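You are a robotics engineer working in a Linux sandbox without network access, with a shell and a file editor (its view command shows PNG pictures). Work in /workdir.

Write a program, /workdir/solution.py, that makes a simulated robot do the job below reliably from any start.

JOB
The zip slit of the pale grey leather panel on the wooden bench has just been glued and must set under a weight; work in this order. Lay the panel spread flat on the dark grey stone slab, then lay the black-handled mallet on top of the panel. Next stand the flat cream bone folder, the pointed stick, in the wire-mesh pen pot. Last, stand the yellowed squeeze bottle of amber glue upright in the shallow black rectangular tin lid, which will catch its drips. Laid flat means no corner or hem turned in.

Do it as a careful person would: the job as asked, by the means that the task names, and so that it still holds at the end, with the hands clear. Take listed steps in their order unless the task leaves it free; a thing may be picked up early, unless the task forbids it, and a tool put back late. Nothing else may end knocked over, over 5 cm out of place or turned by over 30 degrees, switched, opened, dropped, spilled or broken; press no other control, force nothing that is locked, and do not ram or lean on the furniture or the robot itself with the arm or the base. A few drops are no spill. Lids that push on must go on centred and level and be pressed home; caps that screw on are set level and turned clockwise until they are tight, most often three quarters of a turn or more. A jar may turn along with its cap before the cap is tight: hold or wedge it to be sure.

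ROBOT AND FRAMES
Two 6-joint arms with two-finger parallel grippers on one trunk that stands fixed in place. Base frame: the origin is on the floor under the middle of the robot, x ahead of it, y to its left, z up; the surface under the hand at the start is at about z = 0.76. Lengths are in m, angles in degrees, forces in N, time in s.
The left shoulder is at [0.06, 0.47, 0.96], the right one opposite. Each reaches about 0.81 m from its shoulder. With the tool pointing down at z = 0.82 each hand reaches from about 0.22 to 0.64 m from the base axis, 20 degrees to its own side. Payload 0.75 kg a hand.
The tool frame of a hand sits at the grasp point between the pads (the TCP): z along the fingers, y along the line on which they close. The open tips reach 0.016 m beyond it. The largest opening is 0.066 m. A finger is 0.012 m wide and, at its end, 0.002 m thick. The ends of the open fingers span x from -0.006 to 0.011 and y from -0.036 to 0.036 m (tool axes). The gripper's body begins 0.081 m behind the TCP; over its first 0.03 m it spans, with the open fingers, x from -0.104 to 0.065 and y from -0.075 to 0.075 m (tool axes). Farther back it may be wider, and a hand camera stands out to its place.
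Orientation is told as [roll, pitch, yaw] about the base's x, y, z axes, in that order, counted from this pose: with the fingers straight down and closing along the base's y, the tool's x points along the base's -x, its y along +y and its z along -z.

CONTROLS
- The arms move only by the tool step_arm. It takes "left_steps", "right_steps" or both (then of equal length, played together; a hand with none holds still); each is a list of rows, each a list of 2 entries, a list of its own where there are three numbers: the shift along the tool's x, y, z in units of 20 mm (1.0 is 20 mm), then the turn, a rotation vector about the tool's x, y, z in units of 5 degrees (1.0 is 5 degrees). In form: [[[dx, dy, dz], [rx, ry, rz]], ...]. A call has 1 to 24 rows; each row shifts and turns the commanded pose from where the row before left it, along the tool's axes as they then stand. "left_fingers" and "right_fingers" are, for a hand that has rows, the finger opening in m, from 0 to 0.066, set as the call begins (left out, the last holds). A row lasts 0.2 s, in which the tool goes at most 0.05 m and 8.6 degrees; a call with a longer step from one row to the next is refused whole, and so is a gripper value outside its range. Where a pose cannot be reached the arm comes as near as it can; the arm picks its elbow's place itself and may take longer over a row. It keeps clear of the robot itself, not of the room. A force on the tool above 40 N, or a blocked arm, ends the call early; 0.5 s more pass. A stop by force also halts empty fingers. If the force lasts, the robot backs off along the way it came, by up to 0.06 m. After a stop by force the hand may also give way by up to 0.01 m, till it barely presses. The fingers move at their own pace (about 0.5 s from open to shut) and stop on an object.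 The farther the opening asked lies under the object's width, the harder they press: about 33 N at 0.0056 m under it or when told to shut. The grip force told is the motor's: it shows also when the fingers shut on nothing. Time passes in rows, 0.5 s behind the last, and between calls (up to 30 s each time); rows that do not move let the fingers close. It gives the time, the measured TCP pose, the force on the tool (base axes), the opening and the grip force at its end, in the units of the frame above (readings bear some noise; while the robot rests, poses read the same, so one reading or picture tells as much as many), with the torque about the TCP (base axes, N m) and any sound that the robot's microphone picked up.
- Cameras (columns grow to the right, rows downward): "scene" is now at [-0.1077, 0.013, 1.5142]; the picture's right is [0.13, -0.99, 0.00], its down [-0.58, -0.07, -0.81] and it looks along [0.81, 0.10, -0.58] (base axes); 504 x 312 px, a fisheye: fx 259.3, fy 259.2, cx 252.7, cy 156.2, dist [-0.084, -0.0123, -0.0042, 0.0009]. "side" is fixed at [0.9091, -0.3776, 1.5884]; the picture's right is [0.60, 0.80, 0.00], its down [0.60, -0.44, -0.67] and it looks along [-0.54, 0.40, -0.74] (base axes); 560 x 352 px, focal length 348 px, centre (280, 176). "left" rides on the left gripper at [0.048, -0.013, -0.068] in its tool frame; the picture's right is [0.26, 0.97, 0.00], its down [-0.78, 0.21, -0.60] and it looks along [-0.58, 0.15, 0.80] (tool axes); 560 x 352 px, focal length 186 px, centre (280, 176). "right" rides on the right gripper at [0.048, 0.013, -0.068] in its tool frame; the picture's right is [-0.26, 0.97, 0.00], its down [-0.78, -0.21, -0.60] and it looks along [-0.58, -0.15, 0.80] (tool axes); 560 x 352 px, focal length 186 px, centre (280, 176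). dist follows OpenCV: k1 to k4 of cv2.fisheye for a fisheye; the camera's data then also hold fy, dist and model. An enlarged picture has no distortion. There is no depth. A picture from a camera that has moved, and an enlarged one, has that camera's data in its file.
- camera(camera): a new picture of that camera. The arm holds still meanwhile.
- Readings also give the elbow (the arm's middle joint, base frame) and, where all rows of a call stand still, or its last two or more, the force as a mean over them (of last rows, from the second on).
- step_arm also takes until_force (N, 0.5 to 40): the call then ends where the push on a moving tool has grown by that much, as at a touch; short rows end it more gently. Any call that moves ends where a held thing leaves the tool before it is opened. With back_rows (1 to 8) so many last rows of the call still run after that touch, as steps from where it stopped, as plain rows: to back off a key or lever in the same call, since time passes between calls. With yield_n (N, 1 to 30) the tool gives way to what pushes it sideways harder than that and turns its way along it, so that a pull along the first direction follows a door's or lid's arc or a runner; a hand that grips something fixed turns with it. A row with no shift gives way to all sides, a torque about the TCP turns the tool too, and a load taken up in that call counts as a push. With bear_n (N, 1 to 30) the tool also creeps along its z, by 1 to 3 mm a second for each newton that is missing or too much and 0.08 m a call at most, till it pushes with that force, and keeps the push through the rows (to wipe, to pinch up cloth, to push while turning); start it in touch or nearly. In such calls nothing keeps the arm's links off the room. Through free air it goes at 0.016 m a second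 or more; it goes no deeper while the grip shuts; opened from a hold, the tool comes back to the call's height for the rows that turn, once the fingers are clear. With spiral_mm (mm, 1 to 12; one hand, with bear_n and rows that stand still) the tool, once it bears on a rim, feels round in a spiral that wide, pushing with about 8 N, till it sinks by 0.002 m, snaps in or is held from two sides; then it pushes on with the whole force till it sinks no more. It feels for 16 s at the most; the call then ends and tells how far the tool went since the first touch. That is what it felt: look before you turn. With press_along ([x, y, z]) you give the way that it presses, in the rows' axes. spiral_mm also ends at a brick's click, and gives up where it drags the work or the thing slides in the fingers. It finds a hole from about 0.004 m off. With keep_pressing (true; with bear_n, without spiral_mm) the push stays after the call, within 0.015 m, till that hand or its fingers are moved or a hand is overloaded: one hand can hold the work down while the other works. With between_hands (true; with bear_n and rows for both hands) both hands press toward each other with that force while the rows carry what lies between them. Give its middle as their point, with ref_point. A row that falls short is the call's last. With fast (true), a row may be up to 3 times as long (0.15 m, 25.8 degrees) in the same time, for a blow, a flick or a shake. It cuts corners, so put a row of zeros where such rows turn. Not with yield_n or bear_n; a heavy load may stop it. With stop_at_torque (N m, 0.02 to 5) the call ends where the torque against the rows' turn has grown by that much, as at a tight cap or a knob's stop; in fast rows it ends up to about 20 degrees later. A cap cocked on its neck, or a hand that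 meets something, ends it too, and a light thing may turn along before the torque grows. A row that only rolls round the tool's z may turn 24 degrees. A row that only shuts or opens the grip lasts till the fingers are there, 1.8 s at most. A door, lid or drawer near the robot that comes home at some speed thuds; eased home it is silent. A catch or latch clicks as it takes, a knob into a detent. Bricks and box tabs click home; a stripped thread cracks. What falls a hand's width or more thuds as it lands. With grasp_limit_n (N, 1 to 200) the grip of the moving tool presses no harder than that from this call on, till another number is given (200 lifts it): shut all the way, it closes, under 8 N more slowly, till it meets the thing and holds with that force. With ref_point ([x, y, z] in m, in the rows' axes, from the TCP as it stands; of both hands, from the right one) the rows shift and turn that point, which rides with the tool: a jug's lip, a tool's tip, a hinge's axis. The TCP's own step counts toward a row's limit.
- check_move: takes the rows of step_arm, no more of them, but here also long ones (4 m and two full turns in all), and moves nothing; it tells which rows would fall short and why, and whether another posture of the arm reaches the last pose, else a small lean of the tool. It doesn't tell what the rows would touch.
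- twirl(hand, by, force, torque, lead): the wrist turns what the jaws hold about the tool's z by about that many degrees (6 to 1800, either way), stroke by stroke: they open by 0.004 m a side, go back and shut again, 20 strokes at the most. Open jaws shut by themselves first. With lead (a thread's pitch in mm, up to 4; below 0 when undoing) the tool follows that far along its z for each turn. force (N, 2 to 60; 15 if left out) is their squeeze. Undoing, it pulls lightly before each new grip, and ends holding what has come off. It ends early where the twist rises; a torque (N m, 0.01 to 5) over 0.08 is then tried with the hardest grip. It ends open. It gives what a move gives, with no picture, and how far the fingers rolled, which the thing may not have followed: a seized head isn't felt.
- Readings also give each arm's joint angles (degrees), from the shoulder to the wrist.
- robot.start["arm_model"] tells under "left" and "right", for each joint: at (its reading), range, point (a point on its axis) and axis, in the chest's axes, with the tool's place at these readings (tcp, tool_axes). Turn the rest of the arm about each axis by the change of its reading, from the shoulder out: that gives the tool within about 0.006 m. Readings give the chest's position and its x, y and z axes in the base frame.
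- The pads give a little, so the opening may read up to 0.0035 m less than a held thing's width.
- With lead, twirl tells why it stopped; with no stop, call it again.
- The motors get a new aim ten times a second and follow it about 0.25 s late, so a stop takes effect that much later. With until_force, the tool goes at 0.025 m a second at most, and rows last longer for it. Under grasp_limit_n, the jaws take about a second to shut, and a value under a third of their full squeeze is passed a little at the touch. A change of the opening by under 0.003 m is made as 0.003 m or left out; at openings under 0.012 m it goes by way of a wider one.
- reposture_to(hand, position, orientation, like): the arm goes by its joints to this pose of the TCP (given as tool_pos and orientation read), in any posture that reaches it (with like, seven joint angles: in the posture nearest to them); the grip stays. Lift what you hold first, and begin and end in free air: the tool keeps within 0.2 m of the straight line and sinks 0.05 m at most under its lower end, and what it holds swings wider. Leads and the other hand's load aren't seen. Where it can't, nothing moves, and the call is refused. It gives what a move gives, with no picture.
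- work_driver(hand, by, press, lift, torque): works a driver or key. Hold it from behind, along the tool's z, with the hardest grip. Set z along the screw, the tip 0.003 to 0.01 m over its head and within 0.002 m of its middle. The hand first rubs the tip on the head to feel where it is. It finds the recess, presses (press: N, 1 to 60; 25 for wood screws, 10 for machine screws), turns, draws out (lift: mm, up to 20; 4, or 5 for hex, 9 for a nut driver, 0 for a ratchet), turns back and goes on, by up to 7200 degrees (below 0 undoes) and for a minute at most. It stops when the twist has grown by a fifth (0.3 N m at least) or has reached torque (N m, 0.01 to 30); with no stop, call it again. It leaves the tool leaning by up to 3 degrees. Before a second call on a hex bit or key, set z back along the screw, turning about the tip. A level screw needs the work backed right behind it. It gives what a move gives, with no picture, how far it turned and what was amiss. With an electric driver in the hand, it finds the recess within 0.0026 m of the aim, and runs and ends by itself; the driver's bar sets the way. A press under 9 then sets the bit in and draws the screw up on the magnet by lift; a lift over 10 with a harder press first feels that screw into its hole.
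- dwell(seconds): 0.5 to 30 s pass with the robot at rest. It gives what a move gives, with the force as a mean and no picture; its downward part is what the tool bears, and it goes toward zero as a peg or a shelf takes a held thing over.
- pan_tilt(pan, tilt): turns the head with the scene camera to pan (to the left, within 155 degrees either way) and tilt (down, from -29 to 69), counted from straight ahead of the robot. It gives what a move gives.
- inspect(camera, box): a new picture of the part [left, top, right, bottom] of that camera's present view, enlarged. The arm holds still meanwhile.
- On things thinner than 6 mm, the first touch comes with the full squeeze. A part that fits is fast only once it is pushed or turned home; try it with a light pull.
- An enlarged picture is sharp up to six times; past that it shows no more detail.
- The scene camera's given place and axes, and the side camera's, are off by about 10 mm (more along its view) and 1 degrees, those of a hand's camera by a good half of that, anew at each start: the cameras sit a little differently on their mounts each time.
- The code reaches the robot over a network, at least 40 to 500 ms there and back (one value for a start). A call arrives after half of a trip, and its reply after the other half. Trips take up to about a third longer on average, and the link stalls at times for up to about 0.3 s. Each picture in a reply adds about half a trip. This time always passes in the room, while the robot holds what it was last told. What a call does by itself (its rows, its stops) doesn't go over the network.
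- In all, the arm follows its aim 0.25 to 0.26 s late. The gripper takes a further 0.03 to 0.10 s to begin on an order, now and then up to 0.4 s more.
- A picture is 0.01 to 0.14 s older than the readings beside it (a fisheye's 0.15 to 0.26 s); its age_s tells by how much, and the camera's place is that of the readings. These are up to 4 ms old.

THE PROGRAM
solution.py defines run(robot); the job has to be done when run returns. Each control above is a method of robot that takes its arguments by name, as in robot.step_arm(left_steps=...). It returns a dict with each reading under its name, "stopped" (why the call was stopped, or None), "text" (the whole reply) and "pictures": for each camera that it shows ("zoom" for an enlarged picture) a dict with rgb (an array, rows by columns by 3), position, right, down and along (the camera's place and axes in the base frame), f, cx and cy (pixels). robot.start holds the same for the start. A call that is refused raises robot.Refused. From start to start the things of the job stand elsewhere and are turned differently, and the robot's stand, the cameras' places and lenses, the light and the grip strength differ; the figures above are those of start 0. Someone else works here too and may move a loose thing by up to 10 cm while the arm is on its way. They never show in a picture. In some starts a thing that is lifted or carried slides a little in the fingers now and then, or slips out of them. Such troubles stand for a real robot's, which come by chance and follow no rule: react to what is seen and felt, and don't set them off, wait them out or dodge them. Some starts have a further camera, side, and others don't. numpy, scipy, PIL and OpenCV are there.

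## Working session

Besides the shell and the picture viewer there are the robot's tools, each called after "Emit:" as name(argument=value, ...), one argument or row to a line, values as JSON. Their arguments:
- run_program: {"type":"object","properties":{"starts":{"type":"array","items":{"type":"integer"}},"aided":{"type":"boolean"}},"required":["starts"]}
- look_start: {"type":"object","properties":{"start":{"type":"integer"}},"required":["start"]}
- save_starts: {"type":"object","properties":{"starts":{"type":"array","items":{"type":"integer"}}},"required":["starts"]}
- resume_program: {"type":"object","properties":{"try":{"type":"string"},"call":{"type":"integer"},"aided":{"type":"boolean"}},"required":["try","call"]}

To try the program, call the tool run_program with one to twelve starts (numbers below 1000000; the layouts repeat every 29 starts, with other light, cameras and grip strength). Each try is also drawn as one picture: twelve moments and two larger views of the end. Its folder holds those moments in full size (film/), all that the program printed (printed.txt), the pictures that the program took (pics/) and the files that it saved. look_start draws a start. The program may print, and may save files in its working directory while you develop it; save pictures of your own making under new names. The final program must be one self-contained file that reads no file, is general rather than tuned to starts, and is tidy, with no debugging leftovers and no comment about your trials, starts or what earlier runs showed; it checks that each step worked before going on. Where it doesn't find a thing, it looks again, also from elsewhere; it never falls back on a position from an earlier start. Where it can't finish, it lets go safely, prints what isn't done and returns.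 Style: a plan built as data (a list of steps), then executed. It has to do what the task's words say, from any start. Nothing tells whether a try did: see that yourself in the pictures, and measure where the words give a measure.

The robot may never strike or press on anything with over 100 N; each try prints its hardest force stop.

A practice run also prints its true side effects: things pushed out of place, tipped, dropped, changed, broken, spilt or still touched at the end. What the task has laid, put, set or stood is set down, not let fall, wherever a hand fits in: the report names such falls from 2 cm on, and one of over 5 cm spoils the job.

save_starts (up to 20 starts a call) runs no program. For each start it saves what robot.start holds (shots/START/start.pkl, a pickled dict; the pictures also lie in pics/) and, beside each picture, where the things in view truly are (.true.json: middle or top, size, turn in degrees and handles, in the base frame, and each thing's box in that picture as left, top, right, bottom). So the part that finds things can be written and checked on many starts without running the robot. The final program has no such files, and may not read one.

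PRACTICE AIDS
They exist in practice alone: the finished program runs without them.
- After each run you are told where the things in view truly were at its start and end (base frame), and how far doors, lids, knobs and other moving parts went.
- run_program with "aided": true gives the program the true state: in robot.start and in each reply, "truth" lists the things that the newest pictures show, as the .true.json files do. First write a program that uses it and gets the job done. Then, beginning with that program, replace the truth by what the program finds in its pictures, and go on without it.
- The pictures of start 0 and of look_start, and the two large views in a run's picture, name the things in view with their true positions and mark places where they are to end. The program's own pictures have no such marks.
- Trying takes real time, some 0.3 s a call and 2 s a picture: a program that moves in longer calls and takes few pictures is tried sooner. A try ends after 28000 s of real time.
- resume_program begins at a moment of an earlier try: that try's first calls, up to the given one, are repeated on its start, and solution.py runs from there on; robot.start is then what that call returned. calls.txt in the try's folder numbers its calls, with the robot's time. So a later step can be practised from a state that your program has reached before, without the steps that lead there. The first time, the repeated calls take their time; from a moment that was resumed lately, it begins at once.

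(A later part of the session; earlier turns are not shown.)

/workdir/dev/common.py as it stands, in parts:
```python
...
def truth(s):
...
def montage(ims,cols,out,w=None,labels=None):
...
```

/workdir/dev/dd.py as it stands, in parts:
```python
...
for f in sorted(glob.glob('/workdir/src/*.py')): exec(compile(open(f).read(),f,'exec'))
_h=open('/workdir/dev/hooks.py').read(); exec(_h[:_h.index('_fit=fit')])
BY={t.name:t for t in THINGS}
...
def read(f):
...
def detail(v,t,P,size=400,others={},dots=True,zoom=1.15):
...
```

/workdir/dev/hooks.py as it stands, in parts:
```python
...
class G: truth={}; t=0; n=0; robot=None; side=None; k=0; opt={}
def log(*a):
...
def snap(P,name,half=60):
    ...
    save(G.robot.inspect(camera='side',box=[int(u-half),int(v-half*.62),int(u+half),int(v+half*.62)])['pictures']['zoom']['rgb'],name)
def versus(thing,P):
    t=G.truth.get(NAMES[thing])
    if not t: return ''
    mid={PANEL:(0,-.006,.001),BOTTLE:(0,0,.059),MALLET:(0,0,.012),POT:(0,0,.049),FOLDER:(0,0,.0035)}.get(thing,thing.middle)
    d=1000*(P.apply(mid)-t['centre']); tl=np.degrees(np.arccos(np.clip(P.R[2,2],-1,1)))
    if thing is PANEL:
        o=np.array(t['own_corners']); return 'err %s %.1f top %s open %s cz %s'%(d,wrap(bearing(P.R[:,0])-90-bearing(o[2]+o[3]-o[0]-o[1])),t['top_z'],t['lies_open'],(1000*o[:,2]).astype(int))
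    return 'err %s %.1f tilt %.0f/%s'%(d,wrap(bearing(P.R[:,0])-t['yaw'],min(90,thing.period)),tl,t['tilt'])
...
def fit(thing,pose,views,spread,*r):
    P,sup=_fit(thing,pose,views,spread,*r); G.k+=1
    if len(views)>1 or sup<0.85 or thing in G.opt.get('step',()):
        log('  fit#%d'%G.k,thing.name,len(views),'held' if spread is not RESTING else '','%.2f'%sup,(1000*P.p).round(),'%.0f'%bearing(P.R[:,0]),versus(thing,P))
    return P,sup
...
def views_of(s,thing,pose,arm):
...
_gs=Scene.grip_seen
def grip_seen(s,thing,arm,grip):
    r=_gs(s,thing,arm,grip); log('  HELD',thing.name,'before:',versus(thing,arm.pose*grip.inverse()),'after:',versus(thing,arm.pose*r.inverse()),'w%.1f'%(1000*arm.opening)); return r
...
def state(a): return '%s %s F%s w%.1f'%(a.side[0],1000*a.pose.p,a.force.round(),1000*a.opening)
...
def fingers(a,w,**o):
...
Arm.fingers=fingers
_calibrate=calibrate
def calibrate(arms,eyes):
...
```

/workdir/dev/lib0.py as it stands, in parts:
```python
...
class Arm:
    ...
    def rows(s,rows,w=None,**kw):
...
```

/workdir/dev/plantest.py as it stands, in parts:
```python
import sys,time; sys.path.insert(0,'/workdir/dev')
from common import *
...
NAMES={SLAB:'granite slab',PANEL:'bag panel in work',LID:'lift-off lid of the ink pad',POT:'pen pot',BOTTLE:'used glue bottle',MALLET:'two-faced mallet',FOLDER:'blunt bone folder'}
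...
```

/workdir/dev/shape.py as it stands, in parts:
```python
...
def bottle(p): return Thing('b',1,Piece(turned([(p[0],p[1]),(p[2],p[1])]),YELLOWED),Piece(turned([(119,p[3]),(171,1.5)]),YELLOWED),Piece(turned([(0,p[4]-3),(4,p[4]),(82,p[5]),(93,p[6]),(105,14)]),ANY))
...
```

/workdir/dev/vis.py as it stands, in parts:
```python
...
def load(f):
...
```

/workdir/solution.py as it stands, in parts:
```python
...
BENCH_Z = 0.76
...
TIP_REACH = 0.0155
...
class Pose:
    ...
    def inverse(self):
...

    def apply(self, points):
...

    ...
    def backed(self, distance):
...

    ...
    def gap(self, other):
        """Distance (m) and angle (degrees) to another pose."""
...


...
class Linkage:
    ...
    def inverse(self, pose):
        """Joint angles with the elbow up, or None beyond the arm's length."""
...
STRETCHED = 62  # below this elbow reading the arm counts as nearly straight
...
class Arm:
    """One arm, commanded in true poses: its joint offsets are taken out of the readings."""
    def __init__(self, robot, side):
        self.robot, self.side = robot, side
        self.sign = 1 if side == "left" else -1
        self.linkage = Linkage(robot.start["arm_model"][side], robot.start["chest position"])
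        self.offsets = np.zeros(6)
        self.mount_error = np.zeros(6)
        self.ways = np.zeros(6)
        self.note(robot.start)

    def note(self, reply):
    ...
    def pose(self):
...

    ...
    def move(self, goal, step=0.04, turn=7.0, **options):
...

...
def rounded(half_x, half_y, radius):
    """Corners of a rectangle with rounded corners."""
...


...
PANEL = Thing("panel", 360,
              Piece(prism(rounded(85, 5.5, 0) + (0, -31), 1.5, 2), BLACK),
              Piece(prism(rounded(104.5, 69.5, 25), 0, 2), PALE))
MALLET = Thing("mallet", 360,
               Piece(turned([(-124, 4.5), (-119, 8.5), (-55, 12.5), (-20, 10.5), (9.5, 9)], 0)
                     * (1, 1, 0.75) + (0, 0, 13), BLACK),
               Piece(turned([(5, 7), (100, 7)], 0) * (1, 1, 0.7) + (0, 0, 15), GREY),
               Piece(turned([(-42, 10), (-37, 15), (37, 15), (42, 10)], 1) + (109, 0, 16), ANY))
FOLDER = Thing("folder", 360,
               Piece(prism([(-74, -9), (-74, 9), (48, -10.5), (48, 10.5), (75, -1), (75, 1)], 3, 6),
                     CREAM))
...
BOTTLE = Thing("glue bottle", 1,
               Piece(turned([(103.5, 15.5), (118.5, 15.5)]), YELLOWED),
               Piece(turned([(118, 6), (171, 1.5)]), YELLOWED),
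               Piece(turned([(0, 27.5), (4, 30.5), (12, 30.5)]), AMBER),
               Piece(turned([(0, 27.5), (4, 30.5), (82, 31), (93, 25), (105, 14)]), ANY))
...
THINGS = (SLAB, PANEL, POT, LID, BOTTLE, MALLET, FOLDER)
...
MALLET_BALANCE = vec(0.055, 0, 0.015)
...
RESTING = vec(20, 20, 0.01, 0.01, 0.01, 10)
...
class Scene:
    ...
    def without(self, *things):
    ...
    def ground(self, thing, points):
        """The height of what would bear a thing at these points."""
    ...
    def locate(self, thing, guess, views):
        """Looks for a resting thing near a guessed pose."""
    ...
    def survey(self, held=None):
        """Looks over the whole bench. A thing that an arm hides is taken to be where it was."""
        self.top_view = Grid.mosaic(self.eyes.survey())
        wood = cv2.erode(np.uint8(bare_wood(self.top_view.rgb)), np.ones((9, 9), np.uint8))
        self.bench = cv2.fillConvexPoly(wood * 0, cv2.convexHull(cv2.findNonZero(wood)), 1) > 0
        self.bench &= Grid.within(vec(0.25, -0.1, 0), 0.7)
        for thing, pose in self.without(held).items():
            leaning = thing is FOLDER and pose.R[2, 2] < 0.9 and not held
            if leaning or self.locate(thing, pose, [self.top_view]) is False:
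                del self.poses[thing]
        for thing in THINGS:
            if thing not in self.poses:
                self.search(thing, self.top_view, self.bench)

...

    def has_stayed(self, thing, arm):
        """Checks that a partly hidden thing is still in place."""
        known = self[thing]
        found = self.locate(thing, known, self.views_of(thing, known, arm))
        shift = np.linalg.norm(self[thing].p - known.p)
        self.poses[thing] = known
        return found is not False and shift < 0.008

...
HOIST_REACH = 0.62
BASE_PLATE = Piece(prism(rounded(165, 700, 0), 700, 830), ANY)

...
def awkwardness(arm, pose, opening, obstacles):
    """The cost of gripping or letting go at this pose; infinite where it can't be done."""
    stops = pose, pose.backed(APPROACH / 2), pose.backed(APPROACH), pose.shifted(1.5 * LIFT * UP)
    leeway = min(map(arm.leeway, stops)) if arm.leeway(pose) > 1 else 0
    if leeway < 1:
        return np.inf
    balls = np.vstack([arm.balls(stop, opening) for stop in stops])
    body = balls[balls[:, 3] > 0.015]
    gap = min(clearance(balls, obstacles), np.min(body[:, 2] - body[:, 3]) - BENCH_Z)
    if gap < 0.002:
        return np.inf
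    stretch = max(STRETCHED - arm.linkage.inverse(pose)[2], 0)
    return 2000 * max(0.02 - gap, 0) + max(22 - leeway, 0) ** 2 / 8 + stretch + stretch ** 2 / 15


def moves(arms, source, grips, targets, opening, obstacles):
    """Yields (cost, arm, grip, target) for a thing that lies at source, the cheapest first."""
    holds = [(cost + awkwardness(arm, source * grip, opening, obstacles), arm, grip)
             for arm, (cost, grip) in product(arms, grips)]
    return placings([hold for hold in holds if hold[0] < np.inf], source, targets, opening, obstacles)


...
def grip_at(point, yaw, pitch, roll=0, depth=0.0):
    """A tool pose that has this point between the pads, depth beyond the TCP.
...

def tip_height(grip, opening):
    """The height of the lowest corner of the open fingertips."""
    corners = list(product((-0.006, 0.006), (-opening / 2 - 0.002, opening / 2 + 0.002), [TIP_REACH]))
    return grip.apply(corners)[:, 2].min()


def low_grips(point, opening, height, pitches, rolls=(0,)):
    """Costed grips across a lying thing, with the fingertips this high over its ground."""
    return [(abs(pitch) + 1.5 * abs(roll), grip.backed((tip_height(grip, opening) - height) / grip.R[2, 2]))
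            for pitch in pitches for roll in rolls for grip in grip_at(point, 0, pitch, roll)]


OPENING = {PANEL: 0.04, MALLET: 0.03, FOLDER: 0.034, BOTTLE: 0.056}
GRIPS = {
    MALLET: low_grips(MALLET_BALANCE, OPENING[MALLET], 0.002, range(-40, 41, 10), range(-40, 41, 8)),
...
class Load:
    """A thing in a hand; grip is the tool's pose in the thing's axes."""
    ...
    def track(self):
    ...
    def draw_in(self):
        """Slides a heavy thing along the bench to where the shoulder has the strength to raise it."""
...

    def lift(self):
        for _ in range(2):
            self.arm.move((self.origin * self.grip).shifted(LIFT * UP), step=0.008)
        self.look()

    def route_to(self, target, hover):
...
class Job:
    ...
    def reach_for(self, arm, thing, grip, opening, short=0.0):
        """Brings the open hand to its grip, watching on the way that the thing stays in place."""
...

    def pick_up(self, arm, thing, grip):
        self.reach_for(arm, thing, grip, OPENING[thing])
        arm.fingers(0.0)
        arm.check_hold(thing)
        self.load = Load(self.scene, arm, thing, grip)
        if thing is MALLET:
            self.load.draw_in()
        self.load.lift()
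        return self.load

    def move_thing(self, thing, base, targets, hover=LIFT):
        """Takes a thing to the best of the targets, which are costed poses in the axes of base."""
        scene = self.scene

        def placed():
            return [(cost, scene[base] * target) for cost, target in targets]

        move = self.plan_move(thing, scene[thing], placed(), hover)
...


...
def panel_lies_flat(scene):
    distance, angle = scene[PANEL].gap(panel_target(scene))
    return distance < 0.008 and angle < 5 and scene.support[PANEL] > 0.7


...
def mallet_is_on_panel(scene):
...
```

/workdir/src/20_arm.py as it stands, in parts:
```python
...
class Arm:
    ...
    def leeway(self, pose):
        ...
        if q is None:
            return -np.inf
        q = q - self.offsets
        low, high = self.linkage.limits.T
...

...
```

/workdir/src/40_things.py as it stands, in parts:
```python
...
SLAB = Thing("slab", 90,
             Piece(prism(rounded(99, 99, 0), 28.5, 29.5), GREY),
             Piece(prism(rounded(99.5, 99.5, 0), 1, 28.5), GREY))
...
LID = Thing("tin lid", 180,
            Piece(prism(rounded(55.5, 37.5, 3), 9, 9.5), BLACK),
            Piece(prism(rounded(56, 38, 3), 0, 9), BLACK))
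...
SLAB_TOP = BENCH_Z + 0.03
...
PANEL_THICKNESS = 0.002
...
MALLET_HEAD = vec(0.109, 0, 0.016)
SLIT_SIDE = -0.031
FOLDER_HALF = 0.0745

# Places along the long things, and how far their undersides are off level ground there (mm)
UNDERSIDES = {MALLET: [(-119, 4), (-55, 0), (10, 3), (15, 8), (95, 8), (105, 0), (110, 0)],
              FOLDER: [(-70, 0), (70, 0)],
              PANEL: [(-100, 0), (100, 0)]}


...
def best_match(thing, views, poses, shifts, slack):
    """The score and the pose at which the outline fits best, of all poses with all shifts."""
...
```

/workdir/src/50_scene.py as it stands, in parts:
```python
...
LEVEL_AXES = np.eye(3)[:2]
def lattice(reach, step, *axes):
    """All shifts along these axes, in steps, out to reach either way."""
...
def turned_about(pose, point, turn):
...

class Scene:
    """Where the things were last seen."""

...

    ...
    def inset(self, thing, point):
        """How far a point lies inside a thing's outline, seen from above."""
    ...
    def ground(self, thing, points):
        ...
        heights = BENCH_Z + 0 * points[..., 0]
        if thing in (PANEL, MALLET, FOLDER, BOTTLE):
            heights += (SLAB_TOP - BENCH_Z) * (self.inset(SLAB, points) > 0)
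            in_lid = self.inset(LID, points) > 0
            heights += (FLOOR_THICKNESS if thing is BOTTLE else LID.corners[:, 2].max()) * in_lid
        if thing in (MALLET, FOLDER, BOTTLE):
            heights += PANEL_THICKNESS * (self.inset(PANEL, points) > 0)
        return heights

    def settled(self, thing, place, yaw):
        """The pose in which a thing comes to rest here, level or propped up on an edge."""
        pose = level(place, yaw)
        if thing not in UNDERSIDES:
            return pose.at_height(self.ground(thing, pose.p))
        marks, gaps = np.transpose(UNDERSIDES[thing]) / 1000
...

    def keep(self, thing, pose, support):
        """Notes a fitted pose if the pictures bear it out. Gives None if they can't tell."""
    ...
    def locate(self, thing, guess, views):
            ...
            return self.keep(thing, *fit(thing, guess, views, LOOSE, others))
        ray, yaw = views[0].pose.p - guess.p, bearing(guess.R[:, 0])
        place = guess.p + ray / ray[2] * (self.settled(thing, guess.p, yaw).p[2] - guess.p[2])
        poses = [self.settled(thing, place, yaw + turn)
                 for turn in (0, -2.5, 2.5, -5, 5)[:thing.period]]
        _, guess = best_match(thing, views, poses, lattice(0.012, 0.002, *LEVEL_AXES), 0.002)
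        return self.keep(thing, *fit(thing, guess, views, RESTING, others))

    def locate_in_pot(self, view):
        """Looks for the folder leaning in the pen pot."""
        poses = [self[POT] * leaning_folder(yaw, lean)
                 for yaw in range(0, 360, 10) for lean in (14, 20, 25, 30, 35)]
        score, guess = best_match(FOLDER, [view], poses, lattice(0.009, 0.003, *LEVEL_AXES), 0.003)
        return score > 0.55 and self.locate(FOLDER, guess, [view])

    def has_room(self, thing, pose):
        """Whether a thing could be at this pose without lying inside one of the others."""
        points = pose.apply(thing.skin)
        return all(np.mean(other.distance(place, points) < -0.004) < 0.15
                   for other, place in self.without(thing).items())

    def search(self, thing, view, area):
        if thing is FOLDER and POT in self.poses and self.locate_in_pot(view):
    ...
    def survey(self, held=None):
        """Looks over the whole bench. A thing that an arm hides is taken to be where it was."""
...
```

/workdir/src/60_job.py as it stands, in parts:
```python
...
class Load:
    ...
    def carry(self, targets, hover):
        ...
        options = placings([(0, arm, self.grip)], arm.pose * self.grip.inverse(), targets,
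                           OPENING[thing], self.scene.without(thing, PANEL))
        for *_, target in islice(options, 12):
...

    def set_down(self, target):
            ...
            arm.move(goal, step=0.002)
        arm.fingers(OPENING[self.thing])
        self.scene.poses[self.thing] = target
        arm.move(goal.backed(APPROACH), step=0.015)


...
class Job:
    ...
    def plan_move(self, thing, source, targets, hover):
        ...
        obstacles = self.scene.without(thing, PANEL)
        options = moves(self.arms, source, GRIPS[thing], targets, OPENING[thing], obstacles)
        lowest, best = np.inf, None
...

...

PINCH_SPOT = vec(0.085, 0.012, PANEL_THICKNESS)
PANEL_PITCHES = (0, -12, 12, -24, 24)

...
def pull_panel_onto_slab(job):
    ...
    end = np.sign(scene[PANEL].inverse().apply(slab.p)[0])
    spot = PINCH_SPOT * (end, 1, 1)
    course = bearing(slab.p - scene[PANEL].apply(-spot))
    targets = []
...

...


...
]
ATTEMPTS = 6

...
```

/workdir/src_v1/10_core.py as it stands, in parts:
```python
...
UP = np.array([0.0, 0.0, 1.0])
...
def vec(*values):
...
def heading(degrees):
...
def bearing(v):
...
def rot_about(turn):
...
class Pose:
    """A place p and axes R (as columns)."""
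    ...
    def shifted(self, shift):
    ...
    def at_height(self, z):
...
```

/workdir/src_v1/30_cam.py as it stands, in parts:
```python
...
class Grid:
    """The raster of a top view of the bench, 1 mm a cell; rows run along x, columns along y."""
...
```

```bash
cd /workdir && cat > dev/ed.py <<'E'
def sub(p,a,b):
    p='/workdir/'+p; s=open(p).read(); assert s.count(a)==1,(p,a,s.count(a)); open(p,'w').write(s.replace(a,b))
def span(p,a,b,new):
    p='/workdir/'+p; s=open(p).read(); assert s.count(a)==1,(p,a,s.count(a)); i=s.index(a); j=s.index(b,i+1) if b else len(s); open(p,'w').write(s[:i]+new+s[j:])
CORE,ARM,CAM,THG,SCN,JOB=['src/%s.py'%n for n in '10_core 20_arm 30_cam 40_things 50_scene 60_job'.split()]; HK='dev/hooks.py'
E
python - <<'E'
exec(open('/workdir/dev/ed.py').read())
sub(SCN,"rounded(165, 700, 0), 700, 830)","rounded(175, 700, 0), 700, 834)")
span(SCN,"OPENING = {",None,'''# The fingers' opening on the way in, just clear of the thing, and as told for a full squeeze
OPENING = {PANEL: 0.04, MALLET: 0.03, FOLDER: 0.034, BOTTLE: 0.056}
SNUG = {MALLET: 0.019, FOLDER: 0.026, BOTTLE: 0.04}
SHUT = {MALLET: 0.0, FOLDER: 0.0, BOTTLE: 0.022}
GRIPS = {
    MALLET: low_grips(MALLET_BALANCE, SNUG[MALLET], 0.001, range(-40, 41, 10), range(-40, 41, 8)),
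    FOLDER: [(35 - pitch + 1000 * (along + 0.056), grip)
             for pitch in range(-35, 36, 7) for along in (-0.056, -0.04, 0, 0.035)
             for _, grip in low_grips([along, 0, 0.004], SNUG[FOLDER], 0.0005, [pitch])],
    BOTTLE: [(abs(pitch - 20) / 2, grip) for yaw in range(0, 360, 12)
             for pitch in (10, 22, 34, 46, 56, 64, 72, 80)
             for grip in grip_at([0, 0, 0.113], yaw, pitch, depth=0.007)],
}
''')
span(SCN,"def tip_height","# The fingers' opening",'''def tip_height(grip, opening):
    """The height of the lowest corner of the open fingertips."""
    half = opening / 2 + 0.002
    return grip.apply(list(product((-0.006, 0.006), (-half, half), [TIP_REACH])))[:, 2].min()


def low_grips(point, opening, height, pitches, rolls=(0,)):
    """Costed grips across a lying thing, with the fingertips this high over its ground."""
    return [(abs(pitch) + 1.5 * abs(roll),
             grip.backed((tip_height(grip, opening) - height) / grip.R[2, 2]))
            for pitch in pitches for roll in rolls for grip in grip_at(point, 0, pitch, roll)]


''')
span(SCN,"    def has_stayed","    def grip_seen",'''    def stays(self, thing, views):
        """Whether what these views show of a thing agrees with where it was last seen."""
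        _, support = fit(thing, self[thing], views, RESTING / 100, self.without(thing))
        return np.isnan(support) or support > 0.65 * self.support[thing]

    def has_stayed(self, thing, arm):
        return self.stays(thing, self.views_of(thing, self[thing], arm))

''')
span(SCN,"        for thing, pose in self.without(held).items():","        for thing in THINGS:",'''        for thing, pose in self.without(held).items():
            if held and self.stays(thing, [self.top_view]):
                continue
            if pose.R[2, 2] < 0.9 or self.locate(thing, pose, [self.top_view]) is False:
                del self.poses[thing]
''')
sub(SCN,'''def moves(arms, source, grips, targets, opening, obstacles):''','''def moves(arms, source, grips, targets, opening, obstacles):''')
sub(SCN,'''    stretch = max(STRETCHED - arm.linkage.inverse(pose)[2], 0)
    return 2000 * max(0.02 - gap, 0) + max(22 - leeway, 0) ** 2 / 8 + stretch + stretch ** 2 / 15
''','''    stretch = max(STRETCHED - arm.linkage.inverse(pose)[2], 0)
    misses = sum(np.all(np.less(pose.gap(miss), (0.03, 10))) for miss in arm.misses)
    return (2000 * max(0.02 - gap, 0) + max(22 - leeway, 0) ** 2 / 8 + stretch + stretch ** 2 / 15
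            + 100 * misses)
''')
sub(ARM,"        self.note(robot.start)\n","        self.misses = []\n        self.note(robot.start)\n")
span(JOB,"    def pick_up","    def move_thing",'''    def pick_up(self, arm, thing, grip):
        """A hand that leans sideways gets deeper once its fingers are nearly shut."""
        short = (tip_height(grip, OPENING[thing]) - tip_height(grip, SNUG[thing])) / grip.R[2, 2]
        self.reach_for(arm, thing, grip, OPENING[thing], short)
        if short > 0.001:
            arm.fingers(SNUG[thing])
            arm.move(self.scene[thing] * grip, step=0.002)
        arm.fingers(SHUT[thing])
        if not arm.holding:
            arm.misses.append(self.scene[thing] * grip)
        self.load = Load(self.scene, arm, thing, grip)
        self.load.lift()
        return self.load

''')
sub(JOB,'''    def lift(self):
''','''    def lift(self):
        self.track()
        if self.thing is MALLET and self.origin.p[2] < BENCH_Z + 0.002:
            self.draw_in()
''')
sub(JOB,'''    return distance < 0.008 and angle < 5 and scene.support[PANEL] > 0.7
''','''    slack = 2 if MALLET in scene.poses and mallet_is_on_panel(scene) else 1
    return distance < 0.012 * slack and angle < 8 * slack and scene.support[PANEL] > 0.7
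''')
s=open('/workdir/'+HK).read()
s=s.replace("_calibrate=calibrate",'''_play=Arm.play
def play(a,rows,opening=None,**o):
    D=G.opt.get('drop',{}); t=G.opt.get('step',[0])[0]
    if a.holding and D.get(t) and opening is None:
        run=np.cumsum([0.02*np.linalg.norm(r[0]) for r in rows]); k=int(np.searchsorted(run,D[t][0]))
        if k<len(rows):
            D[t].pop(0); _play(a,rows[:k],**o); _play(a,rows[k:k+2],a.opening+0.012,**o); a.opening=0; log('DROP',t.name,state(a)); snap(a.pose.p*(1,1,0)+(0,0,.8),'drop',90); return 'dropped on purpose'
        if rows: D[t][0]-=run[-1]
    return _play(a,rows,opening,**o)
Arm.play=play
_calibrate=calibrate''')
open('/workdir/'+HK,'w').write(s)
E
cat > dev/t1.py <<'E'
def tweak():
    G.opt.update(snap=1,moves=1)
    G.opt['drop']={21:{PANEL:[.15],BOTTLE:[.2]},8:{PANEL:[.21],MALLET:[.36]},2:{PANEL:[.33],BOTTLE:[.31]},13:{PANEL:[.1],FOLDER:[.25],MALLET:[.2]}}.get(G.sid,{})
E
python dev/plantest.py '[0,21,8,14]'; cat src/*.py dev/hooks.py dev/t1.py > solution.py
```

```text
0 l0/0 | l0/0 | l40/0 drag69>61 h6 t40 | l14/0 h12 t60 | l80/0 h3 t80 2s
21 r0/0 | r0/0 | r43/15 drag70>62 h6 t43 | l0/0 h12 t74 | r46/0 h3 t46 3s
8 r0/0 | r0/0 | r41/36 drag69>61 h3 t41 RELAY r8/7 h6 t8 | l21/0 h12 t53 | r80/0 h3 t80 70s
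14 r0/0 | l0/0 | r41/36 drag69>61 h3 t41 RELAY r20/0 h6 t20 | l14/0 h12 t60 | r80/0 h3 t80 34s
```

Emit:
run_program(
  starts=[21,8,2,13],
  aided=true,
)

```text
start 21: the program ran to its end; ended at 412 s after 346 calls; force stops 0; side effects: none; picture: runs/020_start21/film.png
truly, at the start (base frame, m): bag panel in work middle [0.28, -0.317, 0.761], its own corners [[0.191, -0.234, 0.761], [0.222, -0.423, 0.762], [0.353, -0.402, 0.761], [0.322, -0.213, 0.761]], 100% lying open; granite slab top [0.337, -0.088, 0.789], turned 86.0 degrees; two-faced mallet middle [0.762, -0.171, 0.772], turned 93.0 degrees; blunt bone folder middle [0.261, 0.107, 0.763], turned -31.0 degrees; pen pot top [0.43, 0.16, 0.764], turned 154.0 degrees; used glue bottle middle [0.511, 0.044, 0.819], turned -106.0 degrees; ink pad lid top [0.403, -0.43, 0.764], turned -96.0 degrees; nozzle cap of the used glue bottle middle [0.511, 0.044, 0.898], turned -106.0 degrees; pen pot middle [0.43, 0.16, 0.809], turned 154.0 degrees; lift-off lid of the ink pad middle [0.403, -0.43, 0.765], turned -96.0 degrees; granite slab middle [0.337, -0.088, 0.775], turned 86.0 degrees; pad of work tickets middle [0.63, 0.185, 0.763], turned -84.0 degrees
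truly, at the end (base frame, m): bag panel in work middle [0.349, -0.093, 0.791], its own corners [[0.279, 0.005, 0.799], [0.271, -0.186, 0.791], [0.403, -0.191, 0.791], [0.41, 0.0, 0.792]], 100% lying open; granite slab top [0.337, -0.088, 0.789], turned 86.0 degrees; two-faced mallet middle [0.32, -0.137, 0.803], turned -15.0 degrees; blunt bone folder middle [0.433, 0.151, 0.827], turned 91.0 degrees; pen pot top [0.43, 0.16, 0.764], turned 154.0 degrees; used glue bottle middle [0.404, -0.43, 0.823], turned -161.0 degrees; ink pad lid top [0.403, -0.43, 0.764], turned -96.0 degrees; nozzle cap of the used glue bottle middle [0.404, -0.43, 0.901], turned -161.0 degrees; lift-off lid of the ink pad middle [0.403, -0.43, 0.765], turned -96.0 degrees; glue brush middle [0.335, -0.776, 0.765], turned -87.0 degrees; lid of the glue pot middle [0.36, -0.85, 0.818], turned -90.0 degrees
While trying to bring the panel onto the slab: dropped on purpose.
While trying to bring the panel onto the slab: the panel is no longer where it was.
While trying to lay the mallet on the panel: stopped in row 1 (right hand): the held thing left the tool.
While trying to stand the glue bottle in the tin lid: dropped on purpose.
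The job is done.

start 8: the program ran to its end; ended at 305 s after 333 calls; force stops 0; side effects: none; picture: runs/020_start8/film.png
truly, at the start (base frame, m): bag panel in work middle [0.33, -0.317, 0.761], its own corners [[0.241, -0.234, 0.761], [0.272, -0.423, 0.762], [0.403, -0.402, 0.761], [0.372, -0.213, 0.761]], 100% lying open; granite slab top [0.349, -0.057, 0.789], turned -55.0 degrees; two-faced mallet middle [0.744, -0.24, 0.772], turned 42.0 degrees; blunt bone folder middle [0.357, 0.139, 0.763], turned 4.0 degrees; pen pot top [0.547, 0.128, 0.764], turned -98.0 degrees; used glue bottle middle [0.683, 0.004, 0.819], turned 128.0 degrees; ink pad lid top [0.465, -0.33, 0.764], turned -90.0 degrees; granite slab middle [0.349, -0.057, 0.775], turned -55.0 degrees; pen pot middle [0.547, 0.128, 0.809], turned -98.0 degrees; nozzle cap of the used glue bottle middle [0.683, 0.004, 0.898], turned 128.0 degrees; lift-off lid of the ink pad middle [0.465, -0.33, 0.765], turned -90.0 degrees; pad of work tickets middle [0.68, 0.185, 0.763], turned -84.0 degrees
truly, at the end (base frame, m): bag panel in work middle [0.358, -0.049, 0.791], its own corners [[0.245, -0.01, 0.798], [0.35, -0.17, 0.791], [0.46, -0.096, 0.791], [0.353, 0.062, 0.791]], 100% lying open; granite slab top [0.349, -0.057, 0.789], turned -55.0 degrees; two-faced mallet middle [0.355, -0.101, 0.803], turned 5.0 degrees; blunt bone folder middle [0.55, 0.119, 0.827], turned 89.0 degrees; pen pot top [0.547, 0.128, 0.764], turned -98.0 degrees; used glue bottle middle [0.466, -0.33, 0.823], turned 25.0 degrees; ink pad lid top [0.465, -0.33, 0.764], turned -90.0 degrees; nozzle cap of the used glue bottle middle [0.466, -0.33, 0.901], turned 25.0 degrees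; lift-off lid of the ink pad middle [0.465, -0.33, 0.765], turned -90.0 degrees; glue brush middle [0.385, -0.776, 0.765], turned -87.0 degrees
While trying to bring the panel onto the slab: dropped on purpose.
While trying to lay the mallet on the panel: dropped on purpose.
The job is done.

start 2: the program ran to its end; ended at 136 s after 146 calls; force stops 0; side effects: none; picture: runs/020_start2/film.png
truly, at the start (base frame, m): bag panel in work middle [0.33, -0.367, 0.761], its own corners [[0.241, -0.284, 0.761], [0.272, -0.473, 0.762], [0.403, -0.452, 0.761], [0.372, -0.263, 0.761]], 100% lying open; granite slab top [0.399, -0.026, 0.789], turned 106.0 degrees; two-faced mallet middle [0.729, -0.295, 0.772], turned 97.0 degrees; blunt bone folder middle [0.303, 0.179, 0.763], turned 25.0 degrees; pen pot top [0.518, 0.162, 0.764], turned -162.0 degrees; used glue bottle middle [0.618, -0.136, 0.819], turned 174.0 degrees; ink pad lid top [0.465, -0.38, 0.764], turned -90.0 degrees; granite slab middle [0.399, -0.026, 0.775], turned 106.0 degrees; pen pot middle [0.518, 0.162, 0.809], turned -162.0 degrees; lift-off lid of the ink pad middle [0.465, -0.38, 0.765], turned -90.0 degrees; nozzle cap of the used glue bottle middle [0.618, -0.136, 0.898], turned 174.0 degrees; pad of work tickets middle [0.68, 0.135, 0.763], turned -84.0 degrees
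truly, at the end (base frame, m): bag panel in work middle [0.419, -0.134, 0.78], its own corners [[0.336, -0.053, 0.791], [0.36, -0.237, 0.761], [0.491, -0.217, 0.761], [0.458, -0.032, 0.791]], 100% lying open; granite slab top [0.399, -0.026, 0.789], turned 106.0 degrees; two-faced mallet middle [0.729, -0.295, 0.772], turned 97.0 degrees; blunt bone folder middle [0.303, 0.179, 0.763], turned 25.0 degrees; pen pot top [0.518, 0.162, 0.764], turned -162.0 degrees; used glue bottle middle [0.618, -0.136, 0.819], turned 174.0 degrees; ink pad lid top [0.465, -0.38, 0.764], turned -90.0 degrees; lift-off lid of the ink pad middle [0.465, -0.38, 0.765], turned -90.0 degrees
While trying to bring the panel onto the slab: dropped on purpose.
While trying to bring the panel onto the slab: the panel is no longer where it was.
While trying to bring the panel onto the slab: the panel is no longer where it was.
While trying to bring the panel onto the slab: the panel is no longer where it was.
While trying to bring the panel onto the slab: the panel is no longer where it was.
While trying to bring the panel onto the slab: the panel is no longer where it was.
Not done: bring the panel onto the slab; spread the panel flat on the slab; lay the mallet on the panel; stand the bone folder in the pen pot; stand the glue bottle in the tin lid.

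start 13: the program ran to its end; ended at 372 s after 443 calls; force stops 0; side effects: none; picture: runs/020_start13/film.png
truly, at the start (base frame, m): bag panel in work middle [0.33, -0.267, 0.761], its own corners [[0.241, -0.184, 0.761], [0.272, -0.373, 0.762], [0.403, -0.352, 0.761], [0.372, -0.163, 0.761]], 100% lying open; granite slab top [0.42, 0.022, 0.789], turned 88.0 degrees; two-faced mallet middle [0.631, -0.142, 0.772], turned 172.0 degrees; blunt bone folder middle [0.34, 0.301, 0.763], turned -115.0 degrees; pen pot top [0.52, 0.219, 0.764], turned -41.0 degrees; used glue bottle middle [0.662, 0.107, 0.819], turned -78.0 degrees; ink pad lid top [0.555, -0.366, 0.764], turned 136.0 degrees; granite slab middle [0.42, 0.022, 0.775], turned 88.0 degrees; pen pot middle [0.52, 0.219, 0.809], turned -41.0 degrees; nozzle cap of the used glue bottle middle [0.662, 0.107, 0.898], turned -78.0 degrees; lift-off lid of the ink pad middle [0.555, -0.366, 0.765], turned 136.0 degrees; pad of work tickets middle [0.68, 0.235, 0.763], turned -84.0 degrees
truly, at the end (base frame, m): bag panel in work middle [0.425, 0.023, 0.791], its own corners [[0.353, 0.12, 0.797], [0.35, -0.072, 0.791], [0.483, -0.073, 0.791], [0.483, 0.119, 0.791]], 100% lying open; granite slab top [0.42, 0.022, 0.789], turned 88.0 degrees; two-faced mallet middle [0.406, 0.068, 0.803], turned -170.0 degrees; blunt bone folder middle [0.525, 0.212, 0.827], turned 136.0 degrees; pen pot top [0.52, 0.219, 0.764], turned -41.0 degrees; used glue bottle middle [0.555, -0.365, 0.823], turned 175.0 degrees; ink pad lid top [0.555, -0.366, 0.764], turned 136.0 degrees; nozzle cap of the used glue bottle middle [0.555, -0.365, 0.901], turned 175.0 degrees; glue brush middle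 [0.385, -0.726, 0.765], turned -87.0 degrees; lid of the glue pot middle [0.41, -0.8, 0.818], turned -90.0 degrees; glue pot middle [0.41, -0.8, 0.791], turned -90.0 degrees; lift-off lid of the ink pad middle [0.555, -0.366, 0.765], turned 136.0 degrees
While trying to bring the panel onto the slab: dropped on purpose.
While trying to lay the mallet on the panel: dropped on purpose.
While trying to stand the bone folder in the pen pot: dropped on purpose.
The job is done.
```

```bash
cd /workdir && grep -B12 -A1 'left the tool' runs/020_start21/log.txt | tail -7 | cut -c1-150; sed -n '/STEP lay the mallet/,/STEP stand/p' runs/020_start8/log.txt | tail -13 | grep -v 'mallet 1'| cut -c1-150; python - <<'E'
exec(open('/workdir/dev/dd.py').read())
ims=[]
for s in (21,8,2,13):
    g=sorted(glob.glob('runs/020_start%d/d*survey.pkl'%s)); d=read(g[1]); ims.append(detail(d['views'][0],PANEL,d['poses'][PANEL],320,d['poses'],zoom=1.3))
for s in (21,8,2):
    im=cv2.imread(sorted(glob.glob('runs/020_start%d/s*drop.png'%s))[0]); ims.append(cv2.resize(im[:,104:456],(320,320)))
d=read(sorted(glob.glob('runs/020_start21/d*survey.pkl'))[-1]); ims.append(detail(d['views'][0],PANEL,d['poses'][PANEL],320,dots=False))
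montage(ims,4,'dev/v.png')
E
```

```text
171    mv 2 r [ 705.  -174.4  781.8] F[-24. -11.   6.] w30.3 off [0.5 0.1 1. ] 0.3 e48
173   fingers r [ 705.  -174.4  781.8] F[-24. -11.   6.] w30.3 -> r [ 705.3 -174.9  781.6] F[-9. -4.  5.] w19.2
175    mv 2 r [ 706.3 -174.5  780.8] F[-26. -11.   6.] w19.2 off [ 0.5 -0.6  1.5] 0.1 e47
177   fingers r [ 706.3 -174.5  780.8] F[-26. -11.   6.] w19.2 -> r [ 706.4 -173.7  781. ] F[-11.  -5.   6.] w13.3
184    mv 4 r [ 626.8 -214.   797.4] F[ 12.   7. -10.] w14.4 off [ -8.3  -5.3 -10.8] 2.2 e83
186    ! stopped in row 1 (right hand): the held thing left the tool; the commanded pose is now the measured one
186    mv 2 r [ 628.2 -215.   799.1] F[-1. -1.  0.] w0.0 off [-6.9 -6.3 -9.1] 1.9 e83
209    mv 7 r [349.1 -48.2 821.5] F[14. 18. -9.] w11.5 off [-0.7 -1.7 -4.8] 1.1 e80
210    mv 2 r [349.6 -45.5 819.1] F[3. 4. 1.] w11.5 off [-0.2  1.   2.7] 0.4 e81
212    mv 6 r [350.9 -46.7 810.6] F[-2. -3.  1.] w11.5 off [ 1.  -0.1  2.2] 0.5 e81
213   fingers r [350.9 -46.7 810.6] F[-2. -3.  1.] w11.5 -> r [350.6 -46.6 810.1] F[2. 3. 3.] w30.5
215    mv 4 r [352.9 -51.9 862.3] F[-1.  0. -9.] w30.5 off [0.4 2.  2.6] 0.8 e80
219    mv 17 r [ 243.8 -499.9 1045.9] F[ 4.  0. -8.] w30.5 off [-6.2  0.1 -4.1] 3.1 e123
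219   fit#78 slab 1  0.83 [346. -59. 760.] 35 err [-2.6 -1.9  0.3] -0.1 tilt 0/0
219   fit#80 tin lid 1  0.79 [ 462. -334.  760.] 90 err [-2.6 -4.  -0.2] -0.0 tilt 0/0
219   fit#84 panel 1  0.92 [349. -56. 790.] 124 err [-3.8 -4.  -0. ] 0.0 top 0.799 open 1.0 cz [798 791 791 791]
219 survey d45 missing [] cpu 1
219 STEP -> True
219 STEP stand the bone folder in the pen pot
```

View /workdir/dev/v.png

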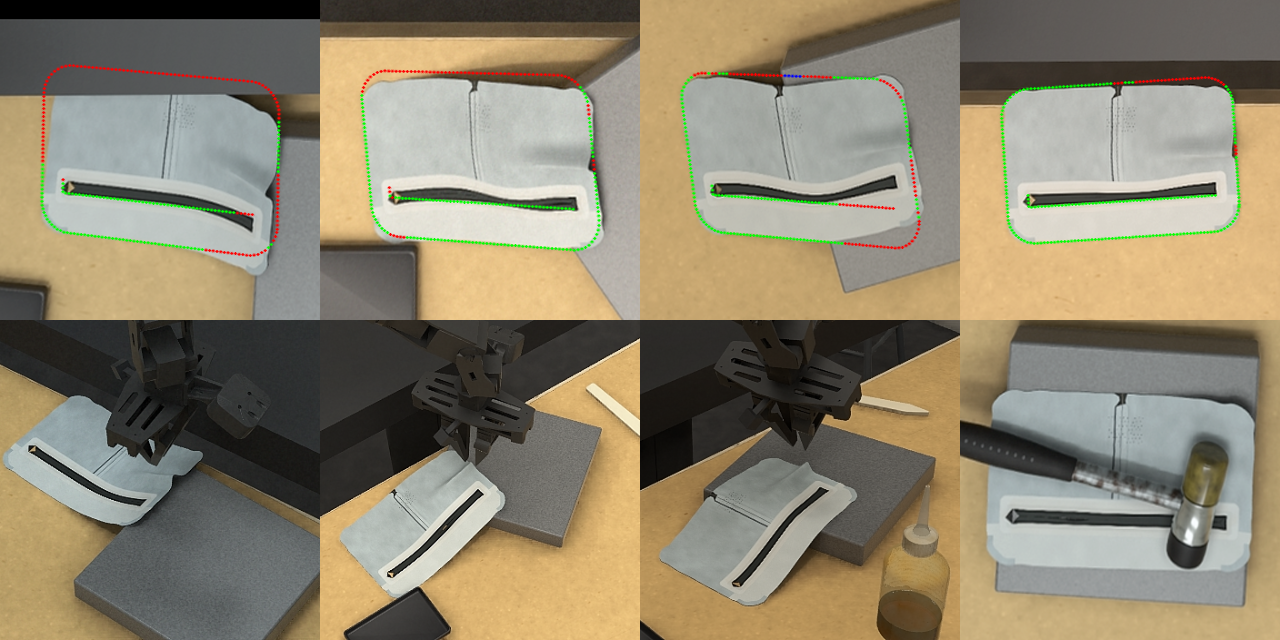

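```bash
cd /workdir && python - <<'E'
exec(open('/workdir/dev/ed.py').read())
sub(THG,''',
              FOLDER: [(-70, 0), (70, 0)],
              PANEL: [(-100, 0), (100, 0)]}''',''',
              FOLDER: [(-70, 0), (70, 0)]}''')
sub(THG,"SLIT_SIDE = -0.031\n","SLIT_SIDE = -0.031\nPINCH_SPOT = vec(0.085, 0.012, PANEL_THICKNESS)\n")
sub(JOB,"PINCH_SPOT = vec(0.085, 0.012, PANEL_THICKNESS)\n","")
sub(SCN,"class Scene:",'''class Draped(Thing):
    """The panel's shape, bent to follow the heights that a function gives."""

    def __init__(self, heights):
        super().__init__(PANEL.name, PANEL.period, *PANEL.pieces)
        self.heights = heights

    def outline(self, pose, eye, spacing):
        points, normals, colours = PANEL.outline(pose, eye, spacing)
        points[:, 2] += self.heights(points) - pose.p[2]
        return points, normals, colours


class Scene:''')
sub(SCN,'''        super().__init__(PANEL.name, PANEL.period, *PANEL.pieces)
        self.heights = heights
''','''        self.heights = heights
        super().__init__(PANEL.name, PANEL.period, *PANEL.pieces)
''')
sub(SCN,"        if thing in (PANEL, MALLET, FOLDER, BOTTLE):\n","        if thing in (MALLET, FOLDER, BOTTLE):\n")
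sub(SCN,'''in_lid
        if thing in (MALLET, FOLDER, BOTTLE):
''','''in_lid
''')
sub(SCN,'''    def settled(self''','''    def drape(self, points):
        """The height at these points of a panel that hangs over the slab's edge."""
        beyond = -self.inset(SLAB, points)
        return SLAB_TOP - np.interp(beyond, (0.005, 0.03, 0.075, 0.1), (0, 0.007, 0.026, 0.03))

    def settled(self''')
sub(SCN,'''        if thing not in UNDERSIDES:
''','''        if thing is PANEL and self.inset(SLAB, pose.apply(PANEL.skin)).max() > 0.004:
            return pose.at_height(self.drape(pose.apply([PINCH_SPOT, PINCH_SPOT * (-1, 1, 1)])).max())
        if thing not in UNDERSIDES:
''')
sub(SCN,"            return -np.inf\n        piece","            return np.full(np.shape(point)[:-1], -np.inf)\n        piece")
span(SCN,"        ray, yaw = views[0]","    def locate_in_pot",'''        ray, yaw = views[0].pose.p - guess.p, bearing(guess.R[:, 0])
        height = self.settled(thing, guess.p, yaw).p[2]
        place = guess.p + ray / ray[2] * (height - guess.p[2])
        poses = [self.settled(thing, place, yaw + turn)
                 for turn in (0, -2.5, 2.5, -5, 5, -8, 8)[:thing.period]]
        shape = Draped(self.drape) if thing is PANEL and height > BENCH_Z else thing
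        _, guess = best_match(shape, views, poses, lattice(0.012, 0.002, *LEVEL_AXES), 0.002)
        pose, support = fit(shape, guess, views, RESTING, others)
        if thing is BOTTLE and support < 0.9 and self.meets_an_edge(pose):
            poses = [turned_about(pose, pose.p + 0.05 * UP, tilt * heading(way)).shifted(0.005 * UP)
                     for tilt in (5, 10, 15, 20) for way in range(0, 360, 30)]
            _, guess = best_match(thing, views, poses, lattice(0.016, 0.002, *LEVEL_AXES), 0.002)
            tilted = fit(thing, guess, views, TILTED, others)
            if tilted[1] > support + 0.08:
                pose, support = tilted
        return self.keep(thing, pose, support)

    def meets_an_edge(self, bottle):
        return any(abs(self.inset(thing, bottle.p)) < 0.034 for thing in (LID, SLAB))

''')
sub(THG,"LOOSE = ","TILTED = vec(10, 10, 2, 8, 8, 0.01)\nLOOSE = ")
span(SCN,"# The fingers' opening","SHUT =",'''# The fingers' opening on the way in, where they are deepest, and as told for a full squeeze
OPENING = {PANEL: 0.04, MALLET: 0.03, FOLDER: 0.034, BOTTLE: 0.056}
SNUG = {**OPENING, MALLET: 0.019}
''')
sub(SCN,'''def low_grips''','''def standoff(thing, grip):
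    """How far back from its grip a hand that leans sideways must be to open fully."""
    gain = (tip_height(grip, OPENING[thing]) - tip_height(grip, SNUG[thing])) / grip.R[2, 2]
    return gain if gain > 0.002 else 0.0


def low_grips''')
sub(SCN,"low_grips(MALLET_BALANCE, SNUG[MALLET], 0.001,","low_grips(MALLET_BALANCE, SNUG[MALLET], 0.002,")
span(JOB,'''        """A hand that leans sideways gets deeper''',"        arm.fingers(SHUT[thing])",'''        self.reach_for(arm, thing, grip, OPENING[thing], standoff(thing, grip))
        if standoff(thing, grip):
            arm.fingers(SNUG[thing])
            arm.move(self.scene[thing] * grip, step=0.002)
''')
sub(JOB,'''        arm.fingers(OPENING[self.thing])
''','''        if standoff(self.thing, self.grip):
            arm.fingers(SNUG[self.thing])
            arm.move(goal.backed(standoff(self.thing, self.grip)))
        arm.fingers(OPENING[self.thing])
''')
sub(JOB,"                           OPENING[thing], self.scene.without(thing, PANEL))","                           SNUG[thing], self.scene.without(thing, PANEL))")
sub(JOB,"GRIPS[thing], targets, OPENING[thing], obstacles)","GRIPS[thing], targets, SNUG[thing], obstacles)")
sub(JOB,'''    spot = PINCH_SPOT * (end, 1, 1)
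''','''    spots = [PINCH_SPOT * (share * end, 1, 1) for share in (1, 1.1, 0.85, 0.7, 0.55)]
    spot = max(spots, key=lambda spot: min(abs(scene.inset(SLAB, scene[PANEL].apply(spot))), 0.016))
''')
sub(JOB,"ATTEMPTS = 6","ATTEMPTS = 8")
sub(HK,"def versus(thing,P):\n","def versus(thing,P):\n    if thing.name=='panel': thing=PANEL\n")
sub(HK,"k=int(np.searchsorted(run,D[t][0]))\n",'''k=int(np.searchsorted(run,D[t][0]))
        if D[t][0]<0:
            P=a.pose; k=len(rows); run=run*0
            for i,(d,w) in enumerate(rows):
                P=P*Pose(0.02*np.array(d),rot_about(5*np.array(w)))
                if np.hypot(*(P.p-G.truth[NAMES[G.opt['step'][1]]]['centre'])[:2])<-D[t][0]: k=i; break
''')
sub(HK,"or thing in G.opt.get('step',()):","or thing.name in [t.name for t in G.opt.get('step',())]:")
E
python - <<'E'
exec(open('/workdir/dev/dd.py').read())
ims=[]
for s in (21,8,2,13):
    g=sorted(glob.glob('runs/020_start%d/d*survey.pkl'%s)); d=read(g[1]); sc=Scene(None,None); sc.poses=dict(d['poses']); del sc.poses[PANEL]
    print(sc.search(PANEL,d['views'][0],np.ones(Grid.SHAPE,bool)),'%.2f'%sc.support[PANEL],versus(PANEL,sc[PANEL]))
    ims.append(detail(d['views'][0],Draped(sc.drape) if sc[PANEL].p[2]>.761 else PANEL,sc[PANEL],300,zoom=1.3))
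    a=sorted(glob.glob('runs/020_start%d/d*.pkl'%s)); i=a.index(g[1])
    for f in a[i+1:i+5]:
        if 'panel' not in f: break
        e=read(f); print('   ',sc.locate(PANEL,sc[PANEL],e['views']),'%.2f'%sc.support[PANEL],versus(PANEL,sc[PANEL])[:34])
montage(ims,4,'dev/v.png')
E
python dev/plantest.py '[8,14]'
```

```text
True 0.56 err [-2.9  1.2 21. ] 3.2 top 0.808 open 1.0 cz [797 761 761 794]
    True 0.66 err [-2.   1.9 21. ] 2.3 top 0.808
    True 0.60 err [-2.1  1.3 21. ] 2.1 top 0.808
    True 0.48 err [-3.3  2.5 21. ] 2.5 top 0.808
    True 0.48 err [-3.3  2.  21. ] 3.0 top 0.808
True 0.66 err [-6.5 -0.6 14. ] 0.6 top 0.812 open 1.0 cz [792 761 761 796]
    True 0.71 err [-6.3  0.1 14. ] 0.7 top 0.812
    True 0.68 err [-6.7 -0.3 14. ] 0.6 top 0.812
    True 0.65 err [-6.7 -0.1 14. ] 1.0 top 0.812
    True 0.62 err [-6.5 -0.4 14. ] 0.6 top 0.812
True 0.72 err [-8.1  3.5 11. ] 0.9 top 0.803 open 1.0 cz [791 761 761 791]
    True 0.70 err [-7.9  3.2 11. ] 1.3 top 0.803
    True 0.73 err [-7.4 -2.6 11. ] 1.2 top 0.803
    True 0.68 err [-7.8 -2.9 11. ] 1.3 top 0.803
True 0.88 err [ 0.1 -1.7 -1. ] 1.7 top 0.774 open 1.0 cz [760 761 761 761]
    True 0.82 err [ 0.2 -1.2 -1. ] 1.7 top 0.774
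    True 0.80 err [ 0.1 -1.  -1. ] 1.7 top 0.774
    True 0.77 err [ 0.  -1.1 -1. ] 2.0 top 0.774
    True 0.74 err [-0.1 -1.6 -1. ] 2.2 top 0.774
8 r0/0 | r0/0 | r48/36 drag69>61 h6 t48 | l21/0 h12 t53 | r80/0 h3 t80 2s
14 r0/0 | l0/0 | r41/36 drag69>61 h7 t41 | l14/0 h12 t60 | r80/0 h3 t80 3s
```

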